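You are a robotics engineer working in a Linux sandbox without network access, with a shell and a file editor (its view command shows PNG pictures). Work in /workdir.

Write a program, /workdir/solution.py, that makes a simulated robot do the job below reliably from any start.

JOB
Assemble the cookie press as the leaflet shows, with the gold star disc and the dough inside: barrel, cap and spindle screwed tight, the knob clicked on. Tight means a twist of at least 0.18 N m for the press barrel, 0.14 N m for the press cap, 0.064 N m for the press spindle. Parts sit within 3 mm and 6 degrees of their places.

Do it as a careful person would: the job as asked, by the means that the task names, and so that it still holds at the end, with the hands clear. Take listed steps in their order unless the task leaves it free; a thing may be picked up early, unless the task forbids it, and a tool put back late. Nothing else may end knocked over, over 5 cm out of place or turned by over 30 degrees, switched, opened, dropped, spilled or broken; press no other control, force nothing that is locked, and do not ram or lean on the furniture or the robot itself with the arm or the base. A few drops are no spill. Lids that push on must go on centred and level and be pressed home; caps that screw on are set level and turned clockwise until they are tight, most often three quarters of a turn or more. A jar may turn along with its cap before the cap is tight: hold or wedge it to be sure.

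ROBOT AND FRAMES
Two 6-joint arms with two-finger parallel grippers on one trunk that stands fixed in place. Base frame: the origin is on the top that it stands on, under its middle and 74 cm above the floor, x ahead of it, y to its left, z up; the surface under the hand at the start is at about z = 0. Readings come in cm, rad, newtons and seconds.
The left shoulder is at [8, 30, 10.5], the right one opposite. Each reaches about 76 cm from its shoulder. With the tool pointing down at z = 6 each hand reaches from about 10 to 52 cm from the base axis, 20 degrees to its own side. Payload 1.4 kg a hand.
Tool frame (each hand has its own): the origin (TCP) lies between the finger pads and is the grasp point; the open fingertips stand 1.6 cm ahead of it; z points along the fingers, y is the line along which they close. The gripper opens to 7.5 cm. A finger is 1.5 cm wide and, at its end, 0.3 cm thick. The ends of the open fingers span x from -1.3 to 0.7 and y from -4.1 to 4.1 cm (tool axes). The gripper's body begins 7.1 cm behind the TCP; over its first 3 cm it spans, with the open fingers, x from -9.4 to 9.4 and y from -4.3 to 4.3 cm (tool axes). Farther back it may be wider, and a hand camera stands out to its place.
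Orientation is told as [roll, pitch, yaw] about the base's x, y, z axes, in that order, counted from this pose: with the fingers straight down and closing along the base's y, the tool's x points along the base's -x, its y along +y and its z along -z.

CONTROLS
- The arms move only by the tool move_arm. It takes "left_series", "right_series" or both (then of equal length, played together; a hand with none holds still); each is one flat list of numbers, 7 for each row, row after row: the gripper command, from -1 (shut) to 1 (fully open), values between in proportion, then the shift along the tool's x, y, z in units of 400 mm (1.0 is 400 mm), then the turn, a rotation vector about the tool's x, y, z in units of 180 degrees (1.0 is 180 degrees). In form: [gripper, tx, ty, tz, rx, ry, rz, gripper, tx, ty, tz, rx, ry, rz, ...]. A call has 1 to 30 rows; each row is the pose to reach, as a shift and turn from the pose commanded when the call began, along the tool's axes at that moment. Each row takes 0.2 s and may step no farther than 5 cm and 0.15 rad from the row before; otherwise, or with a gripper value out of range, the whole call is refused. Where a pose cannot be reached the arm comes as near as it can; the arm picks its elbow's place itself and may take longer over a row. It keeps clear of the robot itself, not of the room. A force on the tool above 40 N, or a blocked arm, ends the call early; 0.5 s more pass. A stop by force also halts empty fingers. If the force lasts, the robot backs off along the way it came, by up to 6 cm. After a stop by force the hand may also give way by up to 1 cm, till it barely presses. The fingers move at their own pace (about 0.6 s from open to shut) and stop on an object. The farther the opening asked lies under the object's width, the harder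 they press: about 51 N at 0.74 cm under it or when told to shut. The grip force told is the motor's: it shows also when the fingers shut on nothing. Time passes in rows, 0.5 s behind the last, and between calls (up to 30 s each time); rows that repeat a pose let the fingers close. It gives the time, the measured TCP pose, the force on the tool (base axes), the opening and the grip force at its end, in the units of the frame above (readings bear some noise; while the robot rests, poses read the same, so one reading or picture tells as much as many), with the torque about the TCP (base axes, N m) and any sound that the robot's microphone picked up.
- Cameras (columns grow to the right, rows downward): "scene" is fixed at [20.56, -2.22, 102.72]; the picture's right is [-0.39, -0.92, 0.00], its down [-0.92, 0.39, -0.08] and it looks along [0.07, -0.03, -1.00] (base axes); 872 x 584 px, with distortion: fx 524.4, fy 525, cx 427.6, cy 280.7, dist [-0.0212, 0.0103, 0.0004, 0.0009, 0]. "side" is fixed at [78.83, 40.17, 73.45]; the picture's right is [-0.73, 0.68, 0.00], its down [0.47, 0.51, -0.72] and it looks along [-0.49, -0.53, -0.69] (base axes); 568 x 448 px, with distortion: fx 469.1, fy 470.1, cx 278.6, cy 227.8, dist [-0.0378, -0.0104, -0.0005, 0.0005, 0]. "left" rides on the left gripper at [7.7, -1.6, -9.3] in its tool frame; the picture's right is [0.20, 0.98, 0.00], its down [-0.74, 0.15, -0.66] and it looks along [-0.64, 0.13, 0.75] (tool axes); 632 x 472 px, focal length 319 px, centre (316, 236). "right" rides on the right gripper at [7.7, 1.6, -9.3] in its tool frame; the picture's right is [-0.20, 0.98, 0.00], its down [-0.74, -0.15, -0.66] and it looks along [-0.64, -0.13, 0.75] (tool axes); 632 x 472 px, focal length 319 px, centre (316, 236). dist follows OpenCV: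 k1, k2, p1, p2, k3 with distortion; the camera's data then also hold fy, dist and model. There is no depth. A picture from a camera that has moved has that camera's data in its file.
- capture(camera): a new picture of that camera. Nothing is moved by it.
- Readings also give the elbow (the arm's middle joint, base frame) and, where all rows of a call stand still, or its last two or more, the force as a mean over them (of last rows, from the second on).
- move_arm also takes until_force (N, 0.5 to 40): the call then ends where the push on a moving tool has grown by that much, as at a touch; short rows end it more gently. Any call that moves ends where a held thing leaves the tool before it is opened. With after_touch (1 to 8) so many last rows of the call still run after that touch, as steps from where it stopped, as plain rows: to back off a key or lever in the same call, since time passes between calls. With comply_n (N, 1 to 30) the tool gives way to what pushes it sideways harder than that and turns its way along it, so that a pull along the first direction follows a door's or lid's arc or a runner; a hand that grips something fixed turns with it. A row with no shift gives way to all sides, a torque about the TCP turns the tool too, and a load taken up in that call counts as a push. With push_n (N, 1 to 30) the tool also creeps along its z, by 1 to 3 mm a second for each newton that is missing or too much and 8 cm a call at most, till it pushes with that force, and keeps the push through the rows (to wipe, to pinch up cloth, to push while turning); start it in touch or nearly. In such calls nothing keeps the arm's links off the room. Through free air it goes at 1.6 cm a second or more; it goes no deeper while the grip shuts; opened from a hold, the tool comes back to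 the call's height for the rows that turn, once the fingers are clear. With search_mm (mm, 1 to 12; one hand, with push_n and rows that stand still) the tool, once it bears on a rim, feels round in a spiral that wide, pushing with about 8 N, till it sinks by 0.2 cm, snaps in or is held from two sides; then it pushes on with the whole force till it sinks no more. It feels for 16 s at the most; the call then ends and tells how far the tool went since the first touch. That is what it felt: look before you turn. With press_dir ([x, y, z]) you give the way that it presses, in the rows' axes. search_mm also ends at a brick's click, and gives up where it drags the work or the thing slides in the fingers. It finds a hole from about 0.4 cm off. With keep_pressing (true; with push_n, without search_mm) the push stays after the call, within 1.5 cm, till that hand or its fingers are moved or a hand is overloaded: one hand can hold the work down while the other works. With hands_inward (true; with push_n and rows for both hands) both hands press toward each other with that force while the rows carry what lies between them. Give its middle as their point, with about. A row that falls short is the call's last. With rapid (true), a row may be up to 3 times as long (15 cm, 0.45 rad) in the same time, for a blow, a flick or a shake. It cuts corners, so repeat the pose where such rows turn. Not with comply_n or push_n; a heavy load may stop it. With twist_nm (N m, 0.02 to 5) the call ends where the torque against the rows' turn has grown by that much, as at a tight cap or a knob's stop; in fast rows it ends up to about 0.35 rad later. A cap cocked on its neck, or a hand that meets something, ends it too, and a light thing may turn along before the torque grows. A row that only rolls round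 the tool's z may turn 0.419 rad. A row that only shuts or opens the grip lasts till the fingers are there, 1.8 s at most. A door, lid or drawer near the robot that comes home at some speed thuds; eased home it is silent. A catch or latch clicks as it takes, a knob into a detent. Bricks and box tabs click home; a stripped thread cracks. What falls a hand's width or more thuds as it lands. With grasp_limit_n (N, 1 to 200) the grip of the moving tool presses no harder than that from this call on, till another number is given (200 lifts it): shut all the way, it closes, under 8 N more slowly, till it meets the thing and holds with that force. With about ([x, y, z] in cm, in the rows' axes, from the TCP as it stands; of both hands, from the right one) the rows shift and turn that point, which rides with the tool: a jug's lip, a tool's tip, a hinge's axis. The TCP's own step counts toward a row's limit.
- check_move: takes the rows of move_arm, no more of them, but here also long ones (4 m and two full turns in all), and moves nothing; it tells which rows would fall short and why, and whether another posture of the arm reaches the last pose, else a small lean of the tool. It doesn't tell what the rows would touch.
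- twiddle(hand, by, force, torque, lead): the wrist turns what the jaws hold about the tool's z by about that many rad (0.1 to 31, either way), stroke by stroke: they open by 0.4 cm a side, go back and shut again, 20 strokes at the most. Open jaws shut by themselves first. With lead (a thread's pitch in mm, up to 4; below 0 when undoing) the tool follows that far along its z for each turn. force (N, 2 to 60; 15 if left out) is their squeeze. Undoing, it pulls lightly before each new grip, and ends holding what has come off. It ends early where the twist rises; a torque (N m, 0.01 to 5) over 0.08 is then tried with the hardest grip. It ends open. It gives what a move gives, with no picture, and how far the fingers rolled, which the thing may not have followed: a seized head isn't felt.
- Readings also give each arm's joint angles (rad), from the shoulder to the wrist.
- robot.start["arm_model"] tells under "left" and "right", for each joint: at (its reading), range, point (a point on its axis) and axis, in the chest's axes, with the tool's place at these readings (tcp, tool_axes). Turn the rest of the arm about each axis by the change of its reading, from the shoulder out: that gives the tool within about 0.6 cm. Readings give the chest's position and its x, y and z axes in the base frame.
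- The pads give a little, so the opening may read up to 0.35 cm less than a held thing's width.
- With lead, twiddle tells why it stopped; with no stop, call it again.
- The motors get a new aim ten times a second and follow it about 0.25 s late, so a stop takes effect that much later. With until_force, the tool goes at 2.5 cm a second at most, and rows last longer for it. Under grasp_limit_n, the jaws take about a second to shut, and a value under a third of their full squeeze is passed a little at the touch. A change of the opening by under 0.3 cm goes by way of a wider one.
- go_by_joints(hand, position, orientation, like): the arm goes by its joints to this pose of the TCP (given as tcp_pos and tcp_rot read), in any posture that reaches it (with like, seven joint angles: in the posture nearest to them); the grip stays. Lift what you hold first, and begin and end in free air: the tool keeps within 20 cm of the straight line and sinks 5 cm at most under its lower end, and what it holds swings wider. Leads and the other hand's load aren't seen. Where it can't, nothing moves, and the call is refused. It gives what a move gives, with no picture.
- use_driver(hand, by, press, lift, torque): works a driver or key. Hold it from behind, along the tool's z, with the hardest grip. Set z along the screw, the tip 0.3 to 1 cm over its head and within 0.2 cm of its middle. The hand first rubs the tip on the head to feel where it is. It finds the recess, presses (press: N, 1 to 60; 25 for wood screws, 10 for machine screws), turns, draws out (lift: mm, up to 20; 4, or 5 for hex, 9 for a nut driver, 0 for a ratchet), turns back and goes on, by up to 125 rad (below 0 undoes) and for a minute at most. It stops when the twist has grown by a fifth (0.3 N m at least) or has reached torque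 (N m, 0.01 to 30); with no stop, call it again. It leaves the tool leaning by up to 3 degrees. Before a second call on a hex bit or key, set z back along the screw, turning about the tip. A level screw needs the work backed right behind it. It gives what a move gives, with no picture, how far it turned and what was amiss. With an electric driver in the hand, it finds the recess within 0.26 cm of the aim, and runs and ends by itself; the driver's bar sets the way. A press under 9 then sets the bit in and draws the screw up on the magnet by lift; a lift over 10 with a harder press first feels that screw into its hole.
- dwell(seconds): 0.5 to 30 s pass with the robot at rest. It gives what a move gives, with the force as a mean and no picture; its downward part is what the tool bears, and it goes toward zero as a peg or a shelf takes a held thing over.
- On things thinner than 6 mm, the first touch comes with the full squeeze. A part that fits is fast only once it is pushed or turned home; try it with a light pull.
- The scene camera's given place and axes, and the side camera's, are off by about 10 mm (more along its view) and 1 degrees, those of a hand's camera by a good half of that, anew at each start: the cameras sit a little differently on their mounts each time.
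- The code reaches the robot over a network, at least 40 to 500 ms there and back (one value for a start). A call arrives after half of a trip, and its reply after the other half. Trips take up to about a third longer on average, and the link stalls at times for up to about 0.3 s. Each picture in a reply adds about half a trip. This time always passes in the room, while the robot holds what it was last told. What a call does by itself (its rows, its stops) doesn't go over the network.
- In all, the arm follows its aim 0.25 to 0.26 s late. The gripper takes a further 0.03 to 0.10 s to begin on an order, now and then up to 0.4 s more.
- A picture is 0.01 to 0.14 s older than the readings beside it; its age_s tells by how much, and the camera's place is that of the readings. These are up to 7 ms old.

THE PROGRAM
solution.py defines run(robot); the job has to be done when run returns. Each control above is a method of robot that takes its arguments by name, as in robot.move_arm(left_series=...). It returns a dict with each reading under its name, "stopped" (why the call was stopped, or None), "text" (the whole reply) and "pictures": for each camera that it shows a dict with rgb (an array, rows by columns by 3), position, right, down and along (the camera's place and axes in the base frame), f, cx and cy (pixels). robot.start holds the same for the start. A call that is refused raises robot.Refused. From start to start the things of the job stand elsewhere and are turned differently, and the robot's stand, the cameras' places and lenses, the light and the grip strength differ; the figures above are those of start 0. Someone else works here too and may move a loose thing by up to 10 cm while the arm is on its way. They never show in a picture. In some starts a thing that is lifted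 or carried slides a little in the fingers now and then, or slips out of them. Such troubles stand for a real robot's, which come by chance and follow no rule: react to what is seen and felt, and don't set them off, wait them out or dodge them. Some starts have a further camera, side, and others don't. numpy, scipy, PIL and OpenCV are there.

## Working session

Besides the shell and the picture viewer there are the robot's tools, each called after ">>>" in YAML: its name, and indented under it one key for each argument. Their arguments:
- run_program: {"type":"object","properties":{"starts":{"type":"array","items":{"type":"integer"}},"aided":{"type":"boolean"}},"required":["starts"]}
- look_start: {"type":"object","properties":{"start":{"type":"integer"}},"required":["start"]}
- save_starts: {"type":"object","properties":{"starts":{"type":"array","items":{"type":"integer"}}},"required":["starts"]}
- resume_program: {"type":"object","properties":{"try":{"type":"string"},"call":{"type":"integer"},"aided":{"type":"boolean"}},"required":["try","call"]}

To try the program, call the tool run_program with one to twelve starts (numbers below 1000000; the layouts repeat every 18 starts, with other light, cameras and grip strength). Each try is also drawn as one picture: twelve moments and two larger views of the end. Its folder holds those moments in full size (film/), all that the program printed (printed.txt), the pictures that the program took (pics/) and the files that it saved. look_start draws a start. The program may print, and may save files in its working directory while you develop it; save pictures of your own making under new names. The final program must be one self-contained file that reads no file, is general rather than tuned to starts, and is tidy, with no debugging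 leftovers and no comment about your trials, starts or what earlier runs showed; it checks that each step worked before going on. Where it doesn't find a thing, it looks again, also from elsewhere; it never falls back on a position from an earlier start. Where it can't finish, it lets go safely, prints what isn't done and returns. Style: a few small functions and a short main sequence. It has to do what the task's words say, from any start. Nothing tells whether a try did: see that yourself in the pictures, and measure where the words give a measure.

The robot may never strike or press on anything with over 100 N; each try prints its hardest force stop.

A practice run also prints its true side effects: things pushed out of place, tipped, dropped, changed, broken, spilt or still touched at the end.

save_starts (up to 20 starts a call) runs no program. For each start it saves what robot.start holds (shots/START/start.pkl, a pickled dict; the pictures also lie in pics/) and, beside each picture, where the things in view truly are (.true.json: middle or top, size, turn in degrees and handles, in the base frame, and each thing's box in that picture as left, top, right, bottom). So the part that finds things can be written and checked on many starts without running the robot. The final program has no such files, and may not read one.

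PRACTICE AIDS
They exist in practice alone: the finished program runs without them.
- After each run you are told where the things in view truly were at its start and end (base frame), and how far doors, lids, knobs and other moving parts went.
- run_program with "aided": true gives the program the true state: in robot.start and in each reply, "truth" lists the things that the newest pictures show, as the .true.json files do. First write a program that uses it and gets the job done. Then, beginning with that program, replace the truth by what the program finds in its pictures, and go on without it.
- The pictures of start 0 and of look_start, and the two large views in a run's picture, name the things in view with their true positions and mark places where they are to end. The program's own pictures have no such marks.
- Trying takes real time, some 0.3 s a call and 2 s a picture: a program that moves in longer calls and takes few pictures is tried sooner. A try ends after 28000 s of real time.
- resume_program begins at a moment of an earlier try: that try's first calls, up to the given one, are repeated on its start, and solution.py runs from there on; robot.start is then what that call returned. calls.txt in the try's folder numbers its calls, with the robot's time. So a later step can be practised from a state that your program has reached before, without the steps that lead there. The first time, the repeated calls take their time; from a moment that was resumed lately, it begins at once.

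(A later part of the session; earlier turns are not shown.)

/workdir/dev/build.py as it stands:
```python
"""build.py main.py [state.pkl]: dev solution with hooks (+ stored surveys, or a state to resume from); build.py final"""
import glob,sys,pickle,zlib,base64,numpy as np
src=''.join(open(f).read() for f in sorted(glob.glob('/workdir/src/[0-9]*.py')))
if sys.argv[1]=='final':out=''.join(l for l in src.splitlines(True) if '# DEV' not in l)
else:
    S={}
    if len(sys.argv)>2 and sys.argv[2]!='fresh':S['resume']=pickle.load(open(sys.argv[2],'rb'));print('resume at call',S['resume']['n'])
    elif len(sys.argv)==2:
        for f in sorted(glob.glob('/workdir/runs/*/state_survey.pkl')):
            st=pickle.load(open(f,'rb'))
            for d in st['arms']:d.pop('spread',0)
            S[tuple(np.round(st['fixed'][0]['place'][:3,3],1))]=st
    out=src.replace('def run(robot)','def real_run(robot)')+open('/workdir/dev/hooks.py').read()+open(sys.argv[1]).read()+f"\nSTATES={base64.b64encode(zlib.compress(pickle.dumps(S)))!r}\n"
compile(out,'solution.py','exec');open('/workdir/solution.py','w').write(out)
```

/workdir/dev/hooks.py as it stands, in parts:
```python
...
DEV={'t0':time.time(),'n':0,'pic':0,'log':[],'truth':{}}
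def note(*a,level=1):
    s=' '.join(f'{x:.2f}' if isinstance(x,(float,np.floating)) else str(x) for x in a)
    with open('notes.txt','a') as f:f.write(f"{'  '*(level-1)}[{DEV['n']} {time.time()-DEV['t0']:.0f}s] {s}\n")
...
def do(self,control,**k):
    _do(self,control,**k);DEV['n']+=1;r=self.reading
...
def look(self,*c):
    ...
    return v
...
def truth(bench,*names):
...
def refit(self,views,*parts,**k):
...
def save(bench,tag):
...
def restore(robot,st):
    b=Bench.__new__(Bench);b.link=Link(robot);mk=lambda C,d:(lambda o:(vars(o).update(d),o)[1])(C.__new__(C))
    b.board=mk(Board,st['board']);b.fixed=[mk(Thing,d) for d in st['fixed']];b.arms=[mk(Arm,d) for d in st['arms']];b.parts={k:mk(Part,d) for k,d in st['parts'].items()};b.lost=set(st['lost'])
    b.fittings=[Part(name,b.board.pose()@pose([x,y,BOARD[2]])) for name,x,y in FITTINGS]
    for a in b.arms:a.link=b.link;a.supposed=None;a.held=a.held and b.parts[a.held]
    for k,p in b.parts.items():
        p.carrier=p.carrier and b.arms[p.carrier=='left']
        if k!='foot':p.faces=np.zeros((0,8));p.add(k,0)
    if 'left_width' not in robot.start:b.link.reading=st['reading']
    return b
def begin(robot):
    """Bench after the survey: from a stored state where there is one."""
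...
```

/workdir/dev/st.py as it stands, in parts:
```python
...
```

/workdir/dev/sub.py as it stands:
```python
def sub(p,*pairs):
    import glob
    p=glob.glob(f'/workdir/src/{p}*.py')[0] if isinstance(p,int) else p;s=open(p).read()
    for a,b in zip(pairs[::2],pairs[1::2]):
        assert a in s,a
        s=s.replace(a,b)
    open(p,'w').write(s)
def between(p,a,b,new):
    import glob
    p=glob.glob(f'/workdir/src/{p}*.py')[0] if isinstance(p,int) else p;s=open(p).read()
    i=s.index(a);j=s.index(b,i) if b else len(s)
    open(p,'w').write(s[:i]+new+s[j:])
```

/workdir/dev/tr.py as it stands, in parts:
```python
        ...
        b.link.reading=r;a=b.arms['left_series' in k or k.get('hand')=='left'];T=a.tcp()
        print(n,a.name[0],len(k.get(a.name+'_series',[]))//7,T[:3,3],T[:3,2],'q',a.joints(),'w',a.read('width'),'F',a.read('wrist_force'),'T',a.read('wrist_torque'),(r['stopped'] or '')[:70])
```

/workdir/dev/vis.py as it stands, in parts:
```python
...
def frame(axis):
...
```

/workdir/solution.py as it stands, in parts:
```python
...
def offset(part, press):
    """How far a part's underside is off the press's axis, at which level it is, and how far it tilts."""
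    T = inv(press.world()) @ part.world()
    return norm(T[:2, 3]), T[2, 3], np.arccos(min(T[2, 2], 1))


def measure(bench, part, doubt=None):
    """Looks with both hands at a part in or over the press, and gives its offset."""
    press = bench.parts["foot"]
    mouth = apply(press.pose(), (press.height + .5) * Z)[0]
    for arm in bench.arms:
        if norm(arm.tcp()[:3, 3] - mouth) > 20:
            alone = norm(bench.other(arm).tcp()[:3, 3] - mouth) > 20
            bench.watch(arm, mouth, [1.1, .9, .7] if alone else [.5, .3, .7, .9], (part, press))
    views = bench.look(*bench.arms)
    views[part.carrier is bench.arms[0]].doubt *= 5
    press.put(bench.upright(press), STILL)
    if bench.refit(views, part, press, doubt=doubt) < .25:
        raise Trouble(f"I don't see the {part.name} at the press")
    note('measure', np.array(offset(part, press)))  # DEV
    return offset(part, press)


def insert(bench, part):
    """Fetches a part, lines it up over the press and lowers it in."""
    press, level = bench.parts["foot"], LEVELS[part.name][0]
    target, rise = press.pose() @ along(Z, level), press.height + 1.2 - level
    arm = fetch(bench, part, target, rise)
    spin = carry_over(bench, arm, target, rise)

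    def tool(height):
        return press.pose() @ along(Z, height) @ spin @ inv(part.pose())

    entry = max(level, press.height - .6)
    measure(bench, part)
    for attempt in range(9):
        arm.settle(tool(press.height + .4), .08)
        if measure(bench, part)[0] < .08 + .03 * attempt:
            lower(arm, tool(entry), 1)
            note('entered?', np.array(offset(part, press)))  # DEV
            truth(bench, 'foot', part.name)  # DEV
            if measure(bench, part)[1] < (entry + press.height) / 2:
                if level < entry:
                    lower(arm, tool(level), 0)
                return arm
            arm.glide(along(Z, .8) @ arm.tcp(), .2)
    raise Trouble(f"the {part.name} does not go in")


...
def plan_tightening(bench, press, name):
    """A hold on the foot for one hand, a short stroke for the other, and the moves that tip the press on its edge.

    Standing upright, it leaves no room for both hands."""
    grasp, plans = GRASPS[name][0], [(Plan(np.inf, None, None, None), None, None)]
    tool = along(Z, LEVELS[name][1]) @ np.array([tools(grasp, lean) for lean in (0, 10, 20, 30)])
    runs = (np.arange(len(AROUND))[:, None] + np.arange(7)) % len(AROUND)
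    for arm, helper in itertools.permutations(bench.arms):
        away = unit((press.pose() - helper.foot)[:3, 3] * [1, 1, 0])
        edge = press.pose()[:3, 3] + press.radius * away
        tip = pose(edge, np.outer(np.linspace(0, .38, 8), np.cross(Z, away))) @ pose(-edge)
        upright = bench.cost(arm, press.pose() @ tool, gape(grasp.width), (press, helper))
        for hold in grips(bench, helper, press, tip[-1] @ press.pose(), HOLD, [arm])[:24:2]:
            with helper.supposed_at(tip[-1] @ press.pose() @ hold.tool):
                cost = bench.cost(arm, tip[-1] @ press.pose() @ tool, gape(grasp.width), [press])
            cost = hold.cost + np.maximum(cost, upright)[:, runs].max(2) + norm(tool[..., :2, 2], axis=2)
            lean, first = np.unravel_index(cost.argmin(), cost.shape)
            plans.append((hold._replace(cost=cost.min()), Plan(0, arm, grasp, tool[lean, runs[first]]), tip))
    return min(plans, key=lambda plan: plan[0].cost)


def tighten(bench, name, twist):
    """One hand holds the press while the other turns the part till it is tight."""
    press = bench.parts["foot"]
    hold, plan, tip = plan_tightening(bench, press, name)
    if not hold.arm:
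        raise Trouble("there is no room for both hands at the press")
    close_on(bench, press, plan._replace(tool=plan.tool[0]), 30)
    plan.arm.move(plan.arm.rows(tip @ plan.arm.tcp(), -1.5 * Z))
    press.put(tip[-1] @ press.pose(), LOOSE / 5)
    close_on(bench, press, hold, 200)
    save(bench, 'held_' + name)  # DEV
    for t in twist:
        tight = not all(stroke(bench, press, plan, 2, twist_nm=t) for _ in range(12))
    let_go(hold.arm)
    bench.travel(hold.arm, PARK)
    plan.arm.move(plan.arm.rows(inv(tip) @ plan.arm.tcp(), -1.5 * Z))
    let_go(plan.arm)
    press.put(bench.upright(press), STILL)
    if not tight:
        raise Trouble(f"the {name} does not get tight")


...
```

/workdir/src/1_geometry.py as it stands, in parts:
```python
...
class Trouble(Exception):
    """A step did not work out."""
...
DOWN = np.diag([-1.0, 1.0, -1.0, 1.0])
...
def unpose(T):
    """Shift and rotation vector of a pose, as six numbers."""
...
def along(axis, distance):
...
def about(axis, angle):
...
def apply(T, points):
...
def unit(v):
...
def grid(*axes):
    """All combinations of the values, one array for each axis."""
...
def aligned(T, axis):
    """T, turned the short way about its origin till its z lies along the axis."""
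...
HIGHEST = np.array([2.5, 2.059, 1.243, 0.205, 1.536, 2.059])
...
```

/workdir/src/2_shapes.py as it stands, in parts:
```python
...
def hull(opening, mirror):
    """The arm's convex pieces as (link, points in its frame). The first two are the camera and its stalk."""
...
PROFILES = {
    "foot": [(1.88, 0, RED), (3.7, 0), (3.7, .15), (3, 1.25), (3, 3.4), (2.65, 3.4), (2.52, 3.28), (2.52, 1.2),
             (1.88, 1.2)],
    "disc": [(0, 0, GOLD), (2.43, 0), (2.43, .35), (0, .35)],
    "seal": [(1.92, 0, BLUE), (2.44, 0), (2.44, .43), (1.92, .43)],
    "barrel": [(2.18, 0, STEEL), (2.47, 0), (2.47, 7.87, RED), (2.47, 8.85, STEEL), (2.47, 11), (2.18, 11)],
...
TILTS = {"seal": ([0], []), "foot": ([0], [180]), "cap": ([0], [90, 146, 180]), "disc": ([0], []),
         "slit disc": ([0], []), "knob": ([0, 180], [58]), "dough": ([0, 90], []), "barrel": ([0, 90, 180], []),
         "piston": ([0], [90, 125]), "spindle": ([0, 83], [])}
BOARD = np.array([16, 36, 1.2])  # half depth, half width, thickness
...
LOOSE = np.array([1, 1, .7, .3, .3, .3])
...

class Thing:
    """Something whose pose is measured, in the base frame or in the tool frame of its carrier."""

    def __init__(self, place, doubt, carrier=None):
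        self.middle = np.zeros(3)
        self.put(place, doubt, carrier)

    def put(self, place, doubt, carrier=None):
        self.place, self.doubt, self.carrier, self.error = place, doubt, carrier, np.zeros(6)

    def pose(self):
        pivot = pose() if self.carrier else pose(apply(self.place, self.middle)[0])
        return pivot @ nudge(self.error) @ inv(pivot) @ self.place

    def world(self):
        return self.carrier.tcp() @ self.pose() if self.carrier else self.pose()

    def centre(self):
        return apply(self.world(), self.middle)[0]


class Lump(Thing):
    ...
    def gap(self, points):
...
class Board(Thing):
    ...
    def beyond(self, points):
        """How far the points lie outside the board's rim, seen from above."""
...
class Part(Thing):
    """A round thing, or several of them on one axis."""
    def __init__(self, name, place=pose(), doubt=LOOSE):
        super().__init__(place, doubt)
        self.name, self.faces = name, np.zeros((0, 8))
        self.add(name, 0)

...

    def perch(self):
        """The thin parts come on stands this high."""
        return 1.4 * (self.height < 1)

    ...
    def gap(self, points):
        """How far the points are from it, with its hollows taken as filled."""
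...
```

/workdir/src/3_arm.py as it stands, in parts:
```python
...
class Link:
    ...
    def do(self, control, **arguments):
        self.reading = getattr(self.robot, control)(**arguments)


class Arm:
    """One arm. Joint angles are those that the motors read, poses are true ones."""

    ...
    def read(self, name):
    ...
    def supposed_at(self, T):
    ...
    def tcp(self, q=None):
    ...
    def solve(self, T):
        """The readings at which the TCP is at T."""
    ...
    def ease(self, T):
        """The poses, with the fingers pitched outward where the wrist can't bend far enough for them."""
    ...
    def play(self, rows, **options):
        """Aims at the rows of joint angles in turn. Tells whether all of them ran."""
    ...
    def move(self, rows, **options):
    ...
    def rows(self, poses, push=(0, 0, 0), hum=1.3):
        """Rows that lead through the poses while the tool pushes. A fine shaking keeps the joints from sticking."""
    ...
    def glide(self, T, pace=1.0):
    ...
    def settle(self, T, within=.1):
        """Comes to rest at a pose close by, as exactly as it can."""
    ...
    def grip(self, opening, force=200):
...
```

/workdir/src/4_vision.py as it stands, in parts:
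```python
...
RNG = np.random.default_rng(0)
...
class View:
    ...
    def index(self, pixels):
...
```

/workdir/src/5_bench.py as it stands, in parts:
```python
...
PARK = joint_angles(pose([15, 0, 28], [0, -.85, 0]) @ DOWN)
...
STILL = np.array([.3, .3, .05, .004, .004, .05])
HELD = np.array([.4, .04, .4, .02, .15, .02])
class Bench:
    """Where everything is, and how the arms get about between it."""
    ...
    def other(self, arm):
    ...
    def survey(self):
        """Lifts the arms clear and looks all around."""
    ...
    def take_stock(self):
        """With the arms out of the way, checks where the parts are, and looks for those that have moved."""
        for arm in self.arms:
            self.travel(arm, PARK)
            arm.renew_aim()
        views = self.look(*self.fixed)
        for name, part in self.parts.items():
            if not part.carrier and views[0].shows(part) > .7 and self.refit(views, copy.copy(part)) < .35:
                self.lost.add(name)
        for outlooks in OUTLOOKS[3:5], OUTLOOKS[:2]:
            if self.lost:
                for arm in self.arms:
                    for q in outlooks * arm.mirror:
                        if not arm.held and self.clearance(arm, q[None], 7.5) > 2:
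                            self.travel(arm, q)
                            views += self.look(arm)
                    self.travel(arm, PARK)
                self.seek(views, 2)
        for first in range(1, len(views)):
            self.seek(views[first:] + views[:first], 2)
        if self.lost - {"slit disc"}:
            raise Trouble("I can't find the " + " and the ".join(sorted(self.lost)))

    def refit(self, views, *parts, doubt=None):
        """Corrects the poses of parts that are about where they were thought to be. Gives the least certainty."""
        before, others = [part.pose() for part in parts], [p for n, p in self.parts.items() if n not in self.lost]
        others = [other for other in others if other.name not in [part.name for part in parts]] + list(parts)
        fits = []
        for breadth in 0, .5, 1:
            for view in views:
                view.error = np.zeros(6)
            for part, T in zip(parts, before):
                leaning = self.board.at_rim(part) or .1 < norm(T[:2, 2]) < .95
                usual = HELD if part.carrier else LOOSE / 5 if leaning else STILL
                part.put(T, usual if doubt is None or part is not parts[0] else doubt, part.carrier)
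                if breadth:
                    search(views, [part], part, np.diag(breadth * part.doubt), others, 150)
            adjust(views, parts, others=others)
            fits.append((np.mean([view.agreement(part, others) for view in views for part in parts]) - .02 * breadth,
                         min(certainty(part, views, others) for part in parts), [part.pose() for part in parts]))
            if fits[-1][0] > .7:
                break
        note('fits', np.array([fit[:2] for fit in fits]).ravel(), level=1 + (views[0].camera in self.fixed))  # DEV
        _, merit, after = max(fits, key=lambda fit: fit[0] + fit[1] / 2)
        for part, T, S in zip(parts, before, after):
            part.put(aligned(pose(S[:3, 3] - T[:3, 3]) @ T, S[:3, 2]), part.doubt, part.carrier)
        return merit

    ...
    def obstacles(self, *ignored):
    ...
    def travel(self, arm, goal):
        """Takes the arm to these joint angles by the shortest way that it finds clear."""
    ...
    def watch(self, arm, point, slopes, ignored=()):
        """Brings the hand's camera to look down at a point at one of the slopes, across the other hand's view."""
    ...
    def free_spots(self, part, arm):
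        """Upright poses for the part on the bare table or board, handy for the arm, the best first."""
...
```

>>> resume_program:
  try: "029_start18"
  call: 441
  aided: true

```text
start 18: the program ran to its end; ended at 896 s after 19 calls; force stops 0; side effects: none; picture: runs/030_start18/film.png
truly, at the start (base frame, cm): press foot ring middle [22.1, -13.2, 1.7], turned -160.0 degrees; star disc middle [30.5, 13.2, 2.8], turned -90.0 degrees; sealing ring middle [38.5, 11.7, 2.8], turned -90.0 degrees; dough roll middle [36.0, -18.3, 5.2], turned 89.0 degrees; press piston middle [47.1, -3.3, 2.8], turned -122.0 degrees; press barrel middle [46.6, 6.0, 6.7], turned -138.0 degrees; press cap middle [47.3, -13.4, 2.7], turned -4.0 degrees; press spindle middle [46.3, -25.1, 2.1], turned -44.0 degrees; press knob middle [32.6, -3.3, 2.6], turned 131.0 degrees; slit disc middle [30.5, 21.2, 2.8], turned -90.0 degrees; cookie press board middle [43.0, -1.8, 2.1], turned -90.0 degrees; leaflet middle [71.0, -4.3, 13.3], turned -91.0 degrees
truly, at the end (base frame, cm): press foot ring middle [16.0, -5.8, 1.7], turned 67.0 degrees; press piston middle [16.0, -5.7, 11.1], turned -101.0 degrees; press barrel middle [16.0, -5.8, 7.5], turned 91.0 degrees; press cap middle [46.8, -13.4, 2.7], turned -10.0 degrees; press spindle middle [46.3, -25.1, 2.1], turned -44.0 degrees; press knob middle [32.6, -3.3, 2.6], turned 131.0 degrees; cookie press board middle [43.0, -1.8, 2.1], turned -90.0 degrees; leaflet middle [71.0, -4.3, 13.3], turned -91.0 degrees; slit disc middle [30.5, 21.2, 2.8], turned -90.0 degrees
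^^^^^^^^^^^^^^^^^^^^^^^^
  File "solution.py", line 957, in travel
    return arm.move(route([arm.aim, *np.array(way[1:]) + arm.bias]))
           ~~~~~~~~^^^^^^^^^^^^^^^^^^^^^^^^^^^^^^^^^^^^^^^^^^^^^^^^^
  File "solution.py", line 411, in move
    raise Trouble(f"the {self.name} arm was stopped: {self.link.reading['stopped'] or 'out of reach'}")
<run_path>.Trouble: the right arm was stopped: stopped in row 1 (right hand): the held thing left the tool; the commanded pose is now the measured one

took 250 calls 460
```

```bash
cd /workdir && python3 - <<'EOF'
import cv2,glob,numpy as np
ims=[]
for f in sorted(glob.glob('runs/021_start18/pics/*side.png'))[1:]+sorted(glob.glob('runs/029_start18/pics/*side.png'))[-3:]:
    n=int(f.split('/')[-1][:3]);f=f.replace(f'{n:03d}_side',f'{n-1:03d}_scene')
    im=cv2.imread(f)
    if im is not None:ims.append(cv2.resize(im[322:392,415:485],(280,280),interpolation=cv2.INTER_CUBIC))
ims+=[0*ims[0]]*(-len(ims)%4)
cv2.imwrite('v/m.png',np.vstack([np.hstack(ims[i:i+4]) for i in range(0,len(ims),4)]))
EOF
cat /tmp/t11.txt; grep -v '^  \[' runs/030_start18/notes.txt | cut -c1-200 | head -14; python3 dev/tr.py 030_start18 - 452 470; grep -B6 ODD runs/021_start20/notes.txt | cut -c1-200 | tail -8
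```

```text
29 88s views 18/18 agree 0.61 0.65 cam 0.17 0.59 ve 4.8 tcp [0.1  0.07] lost 
29 190s views 18/18 agree 0.61 0.65 cam 0.17 0.60 ve 4.8 tcp [0.11 0.07] lost 
24 101s views 18/18 agree 0.56 0.65 cam 0.17 0.35 ve 4.3 tcp [0.08 0.08] lost  knob m1.34 e0.06 t4
24 212s views 18/18 agree 0.56 0.65 cam 0.17 0.34 ve 4.3 tcp [0.08 0.08] lost  knob m1.35 e0.06 t4
[447 219s] SAVED cap
[447 222s] close_on cap right 1.90 lean 15.00 h 2.50 [ 46.18 -13.35   2.71]
[451 229s] fits [0.56 1.15 0.55 1.15 0.54 1.15]
[451 229s] refit 1.15 cap [-0.05  0.15  0.05] ax [-0. -0. -0.]
[456 246s]  width 2.3 miss [-0.11 -0.01 -0.19] bias [ 1.6   1.31  1.69  0.09 -1.28 -1.29]
[459 249s] fits [0.15 0.66 0.14 0.67 0.5  1.13]
[459 249s] refit 1.13 cap [0.56 0.14 1.35] ax [ 0.01 -0.01 -0.  ]
[460 250s] ODD {'stopped': 'stopped in row 1 (right hand): the held thing left the tool; the commanded pose is now the measured one'}
[460 250s] Traceback (most recent call last):
  File "solution.py", line 1365, in run
    try:main(robot)
        ~~~~^^^^^^^
  File "solution.py", line 1377, in main
    put(b,'cap');b.take_stock();save(b,'capon');run_down(b,b.parts['cap']);measure(b,b.parts['cap'],np.array([.2,.2,.3,.05,.05,.01]));merge(b,'cap');b.take_stock();save(b,'capdown')
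452 r 4 [ 45.37 -14.07   8.44] [ 0.18  0.19 -0.96] q [ 0.38  0.5  -0.48 -0.34  0.11  0.34] w 4.2 F [-3.  -0.9 -0.7] T [-0.03  0.04 -0.05] 
453 r 19 [ 46.01 -13.28   4.98] [ 0.18  0.2  -0.96] q [ 0.39  0.55 -0.41 -0.46  0.12  0.34] w 4.2 F [ 0.4 -0.5  2.5] T [0.01 0.04 0.05] 
454 r 15 [ 45.96 -13.37   5.01] [ 0.18  0.2  -0.96] q [ 0.39  0.55 -0.42 -0.45  0.12  0.34] w 4.2 F [-0.1  0.2 -0.1] T [0.   0.   0.02] 
455 r 15 [ 46.09 -13.43   4.99] [ 0.18  0.2  -0.96] q [ 0.39  0.55 -0.41 -0.45  0.12  0.34] w 4.2 F [-1.3  0.6  2.7] T [-0.03  0.05 -0.03] 
456 r 1 [ 45.97 -13.38   5.03] [ 0.18  0.2  -0.96] q [ 0.39  0.55 -0.41 -0.45  0.12  0.33] w 2.3 F [2.1 1.2 2.7] T [-0.05  0.08 -0.01] 
457 r 3 [ 45.8 -13.4   6.6] [ 0.17  0.19 -0.97] q [ 0.39  0.55 -0.47 -0.38  0.12  0.33] w 1.87 F [-1.6 -0.7 -1.9] T [ 0.05 -0.02 -0.01] 
460 r 18 [ 45.81 -13.36   6.62] [ 0.17  0.2  -0.97] q [ 0.39  0.55 -0.48 -0.38  0.12  0.33] w 0.0 F [-0.1 -0.7 -0.1] T [ 0.03  0.   -0.02] stopped in row 1 (right hand): the held thing left the tool; the comma
  [57 213s] plan left 0 35 1.12
  [57 213s] plan left 0 50 1.46
[57 213s] close_on foot right 0.35 lean -0.00 h 2.40 [ 28.1  -10.03   2.91]
[61 227s] refit 0.84 foot [-0.09  0.01  0.02] ax [-0.01 -0.01 -0.  ]
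[64 231s]  width 5.88 miss [-0.06  0.02  0.03] bias [-0.64 -1.62 -2.9   1.88 -1.44 -1.2 ]
[67 235s] refit 0.77 foot [ 0.05 -0.04 -0.05] ax [-0.  0.  0.]
[68 237s] ODD {'stopped': 'stopped in row 9 (right hand): the held thing left the tool; the commanded pose is now the measured one'}
```

View /workdir/v/m.png

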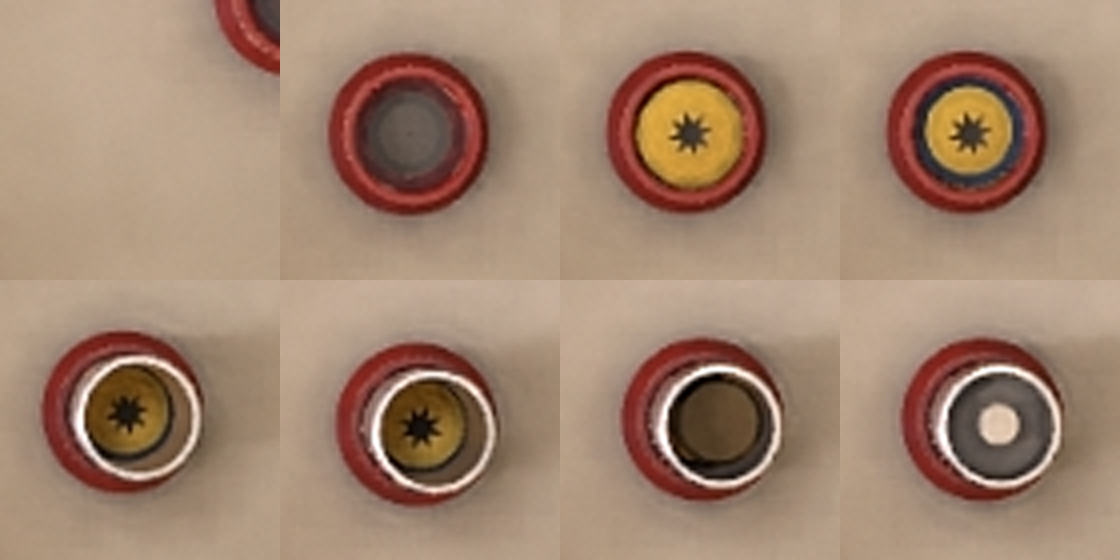

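```bash
cd /workdir && python3 - <<'EOF'
exec(open('dev/sub.py').read())
between(2,'        self.name, self.faces = name','    def perch','''        self.name, self.levels = name, {}
        self.add(name, 0)

    def add(self, name, level):
        self.levels = {**self.levels, name: level}
        self.faces = np.vstack([faces_of(*piece) for piece in self.levels.items()])
        self.radius, self.height = self.faces[:, :2].max(0)
        self.middle, self.size = self.height / 2 * Z, np.hypot(self.radius, self.height / 2)

    def remove(self, name):
        self.levels.pop(name, None)
        self.add(self.name, 0)

''')
sub(2,'''class Thing:''','''def faces_of(name, level):
    """Each face holds its first corner, its own run, the run of the face before, and both their colours."""
    corners = np.array([c[:2] for c in PROFILES[name]]) + [0, level]
    colours = [c[2] for c in itertools.accumulate(PROFILES[name], lambda a, b: (*b, a[2]))]
    runs = np.roll(corners, -1, 0) - corners
    return np.c_[corners, runs, np.roll(runs, 1, 0), colours, np.roll(colours, 1)]


class Thing:''')
sub(3,'''        self.reading = getattr(self.robot, control)(**arguments)
''','''        try:
            self.reading = getattr(self.robot, control)(**arguments)
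        except self.robot.Refused as refusal:
            raise Trouble(f"the robot refused: {refusal}") from refusal
''')
sub(5,'''        if self.lost - {"slit disc"}:
            raise Trouble("I can't find the " + " and the ".join(sorted(self.lost)))
''','',"if fits[-1][0] > .7:","if fits[-1][0] > .6:")
sub('/workdir/dev/hooks.py',"        if k!='foot':p.faces=np.zeros((0,8));p.add(k,0)\n","""        if not hasattr(p,'levels'):
            p.levels={k:0};left=len(p.faces)-len(PROFILES[k])
            for m in LEVELS if k=='foot' else ():
                if left>0:p.levels[m]=LEVELS[m][1];left-=len(PROFILES[m])
        p.add(k,0)
""")
EOF
cat > src/6_skills.py <<'EOF'


# ---------------------------------------------------------------- handling parts

# Where the pads meet a part, how far ahead of the TCP that is, how wide it is there, and how far the tool may lean.
Grasp = namedtuple("Grasp", "height depth width leans")
Plan = namedtuple("Plan", "cost arm grasp tool")
Goal = namedtuple("Goal", "pose rise")  # where a part is to be let go, and from how far above it is lowered
NO_PLAN = Plan(np.inf, None, None, None)
FROM_ABOVE, FROM_ASIDE, FROM_BELOW = (0, 15, -15, 25, -30, 35, 50, -50), (65, -65, 80, -80, 95, -95), (145, 180, -145)
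GRASPS = {"foot": [Grasp(2.4, .75, 6, FROM_ABOVE)],
          "disc": [Grasp(.17, 1.3, 4.86, (0,)), Grasp(.3, 1.55, 4.86, (0, 10, -10))],
          "seal": [Grasp(.2, 1.3, 4.88, (0,)), Grasp(.3, 1.55, 4.88, (0, 10, -10))],
          "barrel": [Grasp(9.7, .2, 4.94, FROM_ABOVE + FROM_ASIDE), Grasp(6.5, .3, 4.94, FROM_ASIDE + (125,))],
          "dough": [Grasp(7.1, .7, 3.7, FROM_ABOVE + FROM_ASIDE), Grasp(4, .5, 3.7, FROM_ASIDE)],
          "piston": [Grasp(2.55, .95, 1.58, FROM_ABOVE), Grasp(.7, 1.15, 4.2, FROM_ABOVE + FROM_ASIDE + FROM_BELOW)],
          "cap": [Grasp(1, .9, 5.9, FROM_ABOVE + FROM_ASIDE + FROM_BELOW), Grasp(2.5, 1.1, 2.4, FROM_ABOVE)],
          "spindle": [Grasp(6.5, .85, 2.33, FROM_ABOVE + FROM_ASIDE), Grasp(3.8, 1.1, 1, FROM_ASIDE)],
          "knob": [Grasp(1.7, .85, 3.72, FROM_ABOVE + FROM_ASIDE + FROM_BELOW)]}
SQUEEZE = {"foot": 30, "disc": 15, "seal": 15, "barrel": 35, "dough": 12, "piston": 25, "cap": 30, "spindle": 35,
           "knob": 40}
AROUND = about(Z, -np.arange(36) * np.pi / 18)  # clockwise, seen from above
BACK = along(Z, -4.5)


def cheapest(plans):
    return min([NO_PLAN, *plans], key=lambda plan: plan.cost)


def tools(grasp, lean):
    """Poses of the tool on all sides of a part, in the part's frame."""
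    return along(Z, grasp.height) @ AROUND @ about(Y, -np.radians(lean)) @ DOWN @ along(Z, -grasp.depth)


def gape(width):
    return min(width + 1.8, 7.5)


def grasp_costs(bench, arm, part, place, tool, width, ignored=()):
    """What it costs to come to the part at this place with the tool so, or to leave it there."""
    hand = np.vstack([points for _, points in hull(gape(width), arm.mirror[0])[:7]])
    if part.gap(apply(part.world() @ tool[0], hand)).min() < 0:
        return np.full(len(tool), np.inf)
    poses = np.array([place @ tool, arm.ease(place @ tool @ BACK)])
    return bench.cost(arm, poses, gape(width), (part, *ignored)).mean(0)


def setting_costs(bench, arm, part, goal, tool, width):
    """What it costs to lower the part onto the goal with the tool so, and to let go."""
    tool = goal.pose @ tool
    poses = np.array([tool, along(Z, goal.rise) @ tool, arm.ease(tool @ BACK)])
    return bench.cost(arm, poses, width + .8, (part, bench.other(arm))).max(0)


def plan_fetch(bench, part, goals):
    """The best way for a free hand to take a part such that it can set it on a goal, the earliest possible."""
    ways = []
    for arm, (rank, grasp) in itertools.product(bench.arms, enumerate(GRASPS[part.name])):
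        for lean in () if arm.held else grasp.leans:
            tool = tools(grasp, lean)
            cost = grasp_costs(bench, arm, part, part.world(), tool, grasp.width) + RNG.uniform(0, .1, len(tool))
            if cost.min() < np.inf:
                ways.append(Plan(cost.min() + rank + abs(lean) / 50, arm, grasp, tool[cost.argmin()]))
    for goal in goals:
        costs = [setting_costs(bench, way.arm, part, goal, AROUND @ way.tool, way.grasp.width).min() if goal else 0
                 for way in ways]
        if (plan := cheapest(way._replace(cost=way.cost + c) for way, c in zip(ways, costs) if c < 4)).arm:
            note('plan', part.name, 'goal', [g is goal for g in goals].index(True), 'of', len(goals), plan.cost)  # DEV
            return plan
    return NO_PLAN


def close_on(bench, part, plan, force):
    """Brings the hand to a part, looks at it from close by, and closes the fingers on it."""
    arm = plan.arm
    arm.grip(gape(plan.grasp.width))
    bench.travel(arm, arm.solve(arm.ease(part.world() @ plan.tool @ BACK)))
    if bench.refit(bench.look(arm), part, doubt=LOOSE / 4 if part.carrier else None) < .3:
        raise Trouble(f"the {part.name} is not where I saw it")
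    T = part.world() @ plan.tool
    arm.glide(T @ along(Z, -3))
    arm.settle(T)
    if plan.grasp.depth > 1.5:  # a thin part that lies flat is taken with the fingertips on the table
        arm.move(arm.rows(along(Z, -np.linspace(0, .4, 6)) @ T, -Z))
    arm.grip(0, force)
    if not -.45 < arm.read("width") - plan.grasp.width < .2:
        raise Trouble(f"the fingers missed the {part.name}")


def pick_up(bench, part, plan):
    """Takes a part from where it rests, or from the other hand."""
    arm, giver = plan.arm, part.carrier
    close_on(bench, part, plan, SQUEEZE[part.name])
    held = inv(arm.tcp()) @ part.world() @ along(Z, plan.grasp.height)
    held = aligned(along(Y, -held[1, 3]) @ held, unit(held[:3, 2] * [1, 0, 1]))
    part.put(held @ along(Z, -plan.grasp.height), HELD, arm)
    arm.held = part
    if giver:
        giver.held = None
        let_go(giver)
        bench.travel(giver, PARK)
    else:
        arm.glide(along(Z, 2) @ arm.tcp())
    if bench.refit(bench.look(arm), part) < .25 or arm.read("width") < plan.grasp.width - .8:
        raise Trouble(f"the {part.name} does not sit in the fingers")


def let_go(arm):
    """Opens the fingers a little and draws them back."""
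    if arm.held:
        arm.held.put(arm.held.world(), LOOSE)
    arm.held = None
    arm.grip(min(arm.read("width") + 1.1, 7.5))
    arm.glide(arm.tcp() @ BACK)


def offer(bench, part, goals):
    """Holds a part out to the other hand. Gives a plan by which that takes it in a grip that suits a goal."""
    arm = part.carrier
    height, heading, slope, roll = grid([18, 24], [-.7, 0, .7], [1.57, 1.1], [-1.57, -.8, 0, .8, 1.57])
    poses = along(Z, height) @ pose(27 * X) @ about(Z, heading + arm.mirror[0] * np.pi / 2) @ about(Y, -slope)
    poses = poses @ DOWN @ about(Z, roll)
    cost = bench.cost(arm, poses, 7.5) + RNG.uniform(0, .3, len(poses)) + abs(heading) / 2 + height / 30
    for T in poses[cost.argsort()[:min(15, np.isfinite(cost).sum())]]:
        with arm.supposed_at(T):
            plan = plan_fetch(bench, part, goals)
        if plan.arm:
            bench.travel(arm, arm.solve(T))
            bench.refit(bench.look(arm), part)
            return plan
    return NO_PLAN


def carry(bench, part, goals):
    """Takes a part and carries it over the first goal that it can. Gives that goal, and the part's spin on it."""
    for _ in range(4):
        for goal in goals if (arm := part.carrier) else ():
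            cost = setting_costs(bench, arm, part, goal, AROUND @ inv(part.pose()), arm.read("width"))
            if cost.min() < np.inf:
                spin = AROUND[cost.argmin()]
                bench.travel(arm, arm.solve(along(Z, goal.rise) @ goal.pose @ spin @ inv(part.pose())))
                return goal, spin
        plan = offer(bench, part, goals) if arm else plan_fetch(bench, part, [*goals, None])
        if not plan.arm:
            break
        pick_up(bench, part, plan)
    raise Trouble(f"I find no way to handle the {part.name}")


def lower(arm, T, force):
    """Lowers the tool to T, ends with a light push, and relaxes where it has got to."""
    drop = max(arm.tcp()[2, 3] - T[2, 3], 0)
    heights = drop * (1 - np.linspace(0, 1, 8 + int(3 * drop)) ** 2)
    push = np.outer(np.r_[0 * heights, np.ones(4)], -force * Z)
    arm.move(arm.rows(along(Z, np.r_[heights, np.zeros(4)]) @ T, push))
    if force:
        arm.glide(arm.tcp())


def set_down(bench, part, place):
    """Stands a part that is held above this place on it."""
    arm = part.carrier
    bench.refit(bench.look(arm), part)
    lower(arm, place @ inv(part.pose()), 3)
    let_go(arm)
    part.put(bench.upright(part), STILL)
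    if bench.refit(bench.look(arm), part) < .3:
        raise Trouble(f"the {part.name} does not stand where I put it")


def free_hands(bench):
    """After a mishap: notes what has slipped out, and gets the hands clear of what they were at."""
    bench.link.do("dwell", seconds=1)
    for arm in bench.arms:
        if arm.held and arm.read("width") < .5:
            bench.lost.add(arm.held.name)
            arm.held.put(arm.held.world(), LOOSE)
            arm.held = None
        if arm.opening == 0 and not arm.held and arm.read("width") > .5:
            let_go(arm)
EOF
python3 - <<'EOF'
exec(open('/workdir/dev/sub.py').read())
between(5,'    def free_spots',None,'''    def free_spots(self, part):
        """Upright poses for the part on the bare table or board, handy for both arms, the best first."""
        spots = grid(np.arange(15, 40), np.arange(-20, 21), [5]).T
        rim = self.board.beyond(spots)
        space = np.min([thing.gap(spots - 2.5 * Z) - thing.height / 4 for thing in self.obstacles(part)], 0)
        cost = 6 * np.exp((part.radius - space) / 3.5) + norm((spots[:, :2] - [24, -3]) / [8, 8], axis=1) ** 2
        cost[(abs(rim) < part.radius + 1.5) | (space < part.radius)] = np.inf
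        spots[:, 2], found = BOARD[2] * (rim < 0), []
        while len(found) < 5 and cost.min() < np.inf:
            found.append(pose(spots[cost.argmin()]))
            cost[norm(spots - found[-1][:3, 3], axis=1) < 5] = np.inf
        return found
''')
EOF
cat > src/7_press.py <<'EOF'


# ---------------------------------------------------------------- building the press

# In the leaflet's order: the heights of a part's underside in the press where it is let go, and where it belongs.
LEVELS = {"disc": (3.7, 1.2), "seal": (3.7, 1.57), "barrel": (2.9, 2), "dough": (7.5, 1.58), "piston": (11.95, 9.6),
          "cap": (12.78, 11.6), "spindle": (14.45, 13.3), "knob": (21.3, 20.7)}
TWISTS = {"barrel": .45, "cap": .35, "spindle": .2}  # well over what counts as tight
PITCH = .3
FOOT_HOLD = Grasp(2.4, .8, 6, (70, 75, 80))
SITTING = np.array([.15, .15, .4, .05, .05, .01])


def offset(part, press):
    """How far a part's underside is off the press's axis, at which level it is, and how far it tilts."""
    T = inv(press.world()) @ part.world()
    return norm(T[:2, 3]), T[2, 3], np.arccos(min(T[2, 2], 1))


def measure(bench, part, doubt=None):
    """Looks with both hands at a part in or over the press, and gives its offset."""
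    press = bench.parts["foot"]
    mouth = apply(press.pose(), (press.height + .5) * Z)[0]
    for arm in bench.arms:
        if norm(arm.tcp()[:3, 3] - mouth) > 20:
            alone = norm(bench.other(arm).tcp()[:3, 3] - mouth) > 20
            bench.watch(arm, mouth, [1.2, 1, .7] if alone else [.5, .3, .7, .9], (part, press))
    views = bench.look(*bench.arms)
    views[part.carrier is bench.arms[0]].doubt *= 5
    press.put(bench.upright(press), STILL)
    if bench.refit(views, part, press, doubt=doubt) < .15:
        raise Trouble(f"I don't see the {part.name} at the press")
    note('measure', np.array(offset(part, press)))  # DEV
    truth(bench, 'foot', part.name)  # DEV
    return offset(part, press)


def bring(bench, part, goal):
    """Carries a part over the goal, standing it up first where it needs another grip. Gives its spin on the goal."""
    for _ in range(3):
        reached, spin = carry(bench, part, [goal, *(Goal(spot, 2) for spot in bench.free_spots(part))])
        if reached is goal:
            return spin
        set_down(bench, part, reached.pose @ spin)
        bench.take_stock()
    raise Trouble(f"I can't bring the {part.name} to the press")


def insert(bench, part):
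    """Fetches a part, lines it up over the press and lowers it in."""
    press, level = bench.parts["foot"], LEVELS[part.name][0]
    spin = bring(bench, part, Goal(press.pose() @ along(Z, level), press.height + 1.2 - level))
    arm, entry = part.carrier, max(level, press.height - .6)

    def tool(height):
        return press.pose() @ along(Z, height) @ spin @ inv(part.pose())

    measure(bench, part)
    for attempt in range(7):
        arm.settle(tool(press.height + .45), .08)
        if measure(bench, part)[0] < .08 + .025 * attempt:
            if level > press.height:
                return
            lower(arm, tool(entry), 1)
            if measure(bench, part)[1] < (entry + press.height) / 2:
                return lower(arm, tool(level), 0) if level < entry else None
            arm.glide(along(Z, .8) @ arm.tcp(), .2)
    raise Trouble(f"the {part.name} does not go in")


def check_seat(bench, name, level):
    """Looks whether the part sits in the press, about at this level. If so, it counts as a piece of the press."""
    part, press = bench.parts.setdefault(name, Part(name)), bench.parts["foot"]
    press.remove(name)
    part.put(press.pose() @ along(Z, level), STILL)
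    bench.lost.discard(name)
    try:
        off, seen, tilt = measure(bench, part, SITTING)
        highest = LEVELS[name][0] + .1 if name in TWISTS else level + .3
        if off > .45 or tilt > .1 or not LEVELS[name][1] - .4 < seen < highest:
            raise Trouble(f"the {name} does not sit right")
    except Trouble:
        bench.lost.add(name)
        raise
    del bench.parts[name]
    press.add(name, seen if seen > LEVELS[name][1] + .2 and name in TWISTS else LEVELS[name][1])


def plan_stroke(bench, press, name):
    """The arm, and the longest run of tool poses round a piece of the press that it can follow."""
    grasp, plans = GRASPS[name][0], []
    for arm, lean in itertools.product(bench.arms, (0, 10, 20, 30, 40, 50)):
        tool = along(Z, press.levels[name]) @ tools(grasp, lean)
        cost = grasp_costs(bench, arm, press, press.pose(), tool, grasp.width, [bench.other(arm)])
        good = np.tile((cost < 3) & (arm.solve(press.pose() @ tool)[:, 3] < HIGHEST[3] - .1), 2)
        for first in np.flatnonzero(good[:len(tool)]):
            if (count := np.argmin(np.r_[good[first:], False])) > 4:
                plans.append(Plan(lean / 8 - count, arm, grasp, np.roll(tool, -first, 0)[:count]))
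    return cheapest(plans)


def stroke(bench, press, plan, push, **stop):
    """Grips anew and turns through the plan's poses while pushing along the press. Tells whether it got through."""
    arm, axis = plan.arm, -press.pose()[:3, 2]
    arm.grip(gape(plan.grasp.width))
    reached = norm(unpose(inv(arm.tcp()) @ press.pose() @ plan.tool)[:, 3:], axis=1).argmin()
    arm.move(arm.rows(press.pose() @ plan.tool[reached::-1]))
    bench.refit(bench.look(arm), press)
    arm.settle(press.pose() @ plan.tool[0], .2)
    arm.grip(0, 200 if stop else 40)
    if not -.45 < arm.read("width") - plan.grasp.width < .2:
        raise Trouble("the fingers missed the part to be turned")
    angles = np.arange(0, np.pi / 18 * (len(plan.tool) - 1), .025 if stop else .087)
    poses = press.pose() @ about(Z, -angles) @ plan.tool[0]
    arm.move(arm.rows(poses[[0, 0, 0]], np.outer([.3, .6, 1], push * axis)))
    through = arm.play(arm.rows(poses, push * axis, hum=0 if stop else 1.3), **stop)
    if not through and "torque grew" not in bench.link.reading["text"]:
        raise Trouble("the turning hand was stopped")
    note('stroke', -arm.read("wrist_torque") @ axis, 'F', arm.read("wrist_force"), 'off', arm.tcp()[:3, 3] - poses[-1, :3, 3], 'turned', norm(unpose(inv(poses[0]) @ arm.tcp())[3:]), 'w', arm.read("width"))  # DEV
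    arm.move(arm.rows(arm.tcp()[None]))
    truth(bench, 'foot', *list(press.levels)[-2:])  # DEV
    return through


def run_down(bench, name):
    """Screws a piece down its thread, pushing so that the press stays put on the table."""
    press, seat = bench.parts["foot"], LEVELS[name][1]
    if not (plan := plan_stroke(bench, press, name)).arm:
        raise Trouble(f"there is no room to turn the {name}")
    close_on(bench, press, plan._replace(tool=plan.tool[0]), 20)
    first = press.levels[name]
    for level in np.arange(first, seat - .05, -PITCH * (len(plan.tool) - 1) / len(AROUND)):
        press.add(name, level)
        stroke(bench, press, plan._replace(tool=along(Z, level - first) @ plan.tool), 12)
    let_go(plan.arm)


def plan_tightening(bench, press, name):
    """A hold on the foot for one hand, a short stroke for the other, and the moves that tip the press on its edge.

    Standing upright, it leaves no room for both hands."""
    grasp, plans = GRASPS[name][0], [(NO_PLAN, None, None)]
    tool = along(Z, LEVELS[name][1]) @ np.array([tools(grasp, lean) for lean in (0, 10, 20, 30)])
    holds = np.concatenate([tools(FOOT_HOLD, lean) for lean in FOOT_HOLD.leans])
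    runs = (np.arange(len(AROUND))[:, None] + np.arange(7)) % len(AROUND)
    for (arm, helper), angle in itertools.product(itertools.permutations(bench.arms), (.26, .38)):
        away = unit((press.pose() - helper.foot)[:3, 3] * [1, 1, 0])
        edge = press.pose()[:3, 3] + press.radius * away
        tip = pose(edge, np.outer(np.linspace(0, angle, 8), np.cross(Z, away))) @ pose(-edge)
        tipped = tip[-1] @ press.pose()
        holding = grasp_costs(bench, helper, press, tipped, holds, FOOT_HOLD.width, [arm]) + angle * press.height / 3
        upright = bench.cost(arm, press.pose() @ tool, gape(grasp.width), (press, helper))
        for i in holding.argsort()[:min(24, np.isfinite(holding).sum()):2]:
            with helper.supposed_at(tipped @ holds[i]):
                cost = np.maximum(upright, bench.cost(arm, tipped @ tool, gape(grasp.width), [press]))
            cost = holding[i] + cost[:, runs].max(2) + norm(tool[..., :2, 2], axis=2)
            lean, first = np.unravel_index(cost.argmin(), cost.shape)
            plans.append((Plan(cost.min(), helper, FOOT_HOLD, holds[i]), Plan(0, arm, grasp, tool[lean, runs[first]]), tip))
    return min(plans, key=lambda plan: plan[0].cost)


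def tighten(bench, name):
    """One hand holds the press while the other turns a piece till it is tight."""
    press = bench.parts["foot"]
    hold, plan, tip = plan_tightening(bench, press, name)
    if not hold.arm:
        raise Trouble("there is no room for both hands at the press")
    close_on(bench, press, plan._replace(tool=plan.tool[0]), 30)
    plan.arm.move(plan.arm.rows(tip @ plan.arm.tcp(), -1.5 * Z))
    press.put(tip[-1] @ press.pose(), LOOSE / 5)
    try:
        close_on(bench, press, hold, 200)
        if all(stroke(bench, press, plan, 2, twist_nm=TWISTS[name]) for _ in range(12)):
            raise Trouble(f"the {name} does not get tight")
    finally:
        plan.arm.grip(0, 30)
        let_go(hold.arm)
        bench.travel(hold.arm, PARK)
        plan.arm.move(plan.arm.rows(inv(tip) @ plan.arm.tcp(), -1.5 * Z))
        press.put(inv(tip[-1]) @ press.pose(), STILL)
        let_go(plan.arm)


def click_on(bench, part):
    """Presses the knob down on the spindle till it clicks."""
    arm = part.carrier
    T = arm.tcp()
    for force in 6, 12, 18, 24, 30, 36:
        arm.move(arm.rows(np.array([T] * 6), -force * Z))
        note('press', force, arm.read('wrist_force'), arm.tcp()[:3, 3] - T[:3, 3])  # DEV
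        clicked = "click" in bench.link.reading["text"]
        truth(bench, 'foot', 'spindle', 'knob')  # DEV
        if clicked:
            break
    arm.glide(arm.tcp())


def place_foot(bench):
    """Stands the foot ring where both hands can work at it."""
    foot = bench.parts["foot"]
    goal, spin = carry(bench, foot, [Goal(spot, 2) for spot in bench.free_spots(foot)])
    set_down(bench, foot, goal.pose @ spin)


def mount(bench, name):
    """Adds a part to the press, or goes on with that from where it got to."""
    press, (start, seat) = bench.parts["foot"], LEVELS[name]
    press.put(bench.upright(press), STILL)
    if name not in press.levels:
        if name not in bench.lost:
            part = bench.parts[name]
            insert(bench, part)
            if name == "knob":
                click_on(bench, part)
            let_go(part.carrier)
        check_seat(bench, name, start if name in TWISTS else seat)
    if press.levels[name] > seat:
        bench.take_stock()
        save(bench, name + '_on')  # DEV
        run_down(bench, name)
        check_seat(bench, name, seat)
        if press.levels[name] > seat:
            raise Trouble(f"the {name} is not all the way down")
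    if name in TWISTS:
        bench.take_stock()
        save(bench, name + '_down')  # DEV
        tighten(bench, name)


def persist(bench, name):
    """Does the step for this part, taking stock first, and anew after each mishap. Tells whether it worked."""
    for _ in range(7):
        try:
            free_hands(bench)
            bench.take_stock()
            save(bench, name + str(_))  # DEV
            if "foot" in bench.lost:
                raise Trouble("I can't find the foot ring")
            place_foot(bench) if name == "foot" else mount(bench, name)
            return True
        except Trouble as trouble:
            print(f"At the {name}: {trouble}.")
            note('TROUBLE', name, trouble)  # DEV
    return False


def run(robot):
    bench, steps = Bench(robot), ["foot", *LEVELS]
    bench.survey()
    while steps and persist(bench, steps[0]):
        steps.pop(0)
    print("Not done: " + ", ".join(steps) if steps else "The cookie press is assembled.")
EOF
cat > dev/m6.py <<'EOF'
def main(robot):
    b=begin(robot);steps=['foot',*LEVELS];steps=steps[steps.index(FIRST):]
    while steps and persist(b,steps[0]):steps.pop(0)
    free_hands(b);b.take_stock();truth(b,*TILTS);print('left:',steps)
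EOF
python3 - <<'EOF'
exec(open('/workdir/dev/sub.py').read())
sub('/workdir/dev/build.py','''+f"\\nSTATES=''','''+f"\\nFIRST={(re.findall('state_([a-z]+)',sys.argv[-1]) or ['foot'])[0]!r}\\nSTATES=''','import glob,','import re,glob,')
EOF
python3 dev/build.py dev/m6.py runs/029_start18/state_cap.pkl; cat /tmp/t11.txt
```

```text
resume at call 441
29 88s views 18/18 agree 0.61 0.65 cam 0.17 0.59 ve 4.8 tcp [0.1  0.07] lost 
29 190s views 18/18 agree 0.61 0.65 cam 0.17 0.60 ve 4.8 tcp [0.11 0.07] lost 
24 101s views 18/18 agree 0.56 0.65 cam 0.17 0.35 ve 4.3 tcp [0.08 0.08] lost  knob m1.34 e0.06 t4
24 212s views 18/18 agree 0.56 0.65 cam 0.17 0.34 ve 4.3 tcp [0.08 0.08] lost  knob m1.35 e0.06 t4
30 96s views 18/18 agree 0.68 0.71 cam 0.15 0.46 ve 4.9 tcp [0.03 0.02] lost 
30 206s views 18/18 agree 0.68 0.71 cam 0.13 0.43 ve 4.9 tcp [0.04 0.02] lost  spindle m0.99 e0.25 t0
34 101s views 18/18 agree 0.57 0.66 cam 0.18 0.37 ve 5.4 tcp [0.07 0.08] lost 
34 207s views 18/18 agree 0.57 0.66 cam 0.16 0.40 ve 4.7 tcp [0.07 0.08] lost 
```

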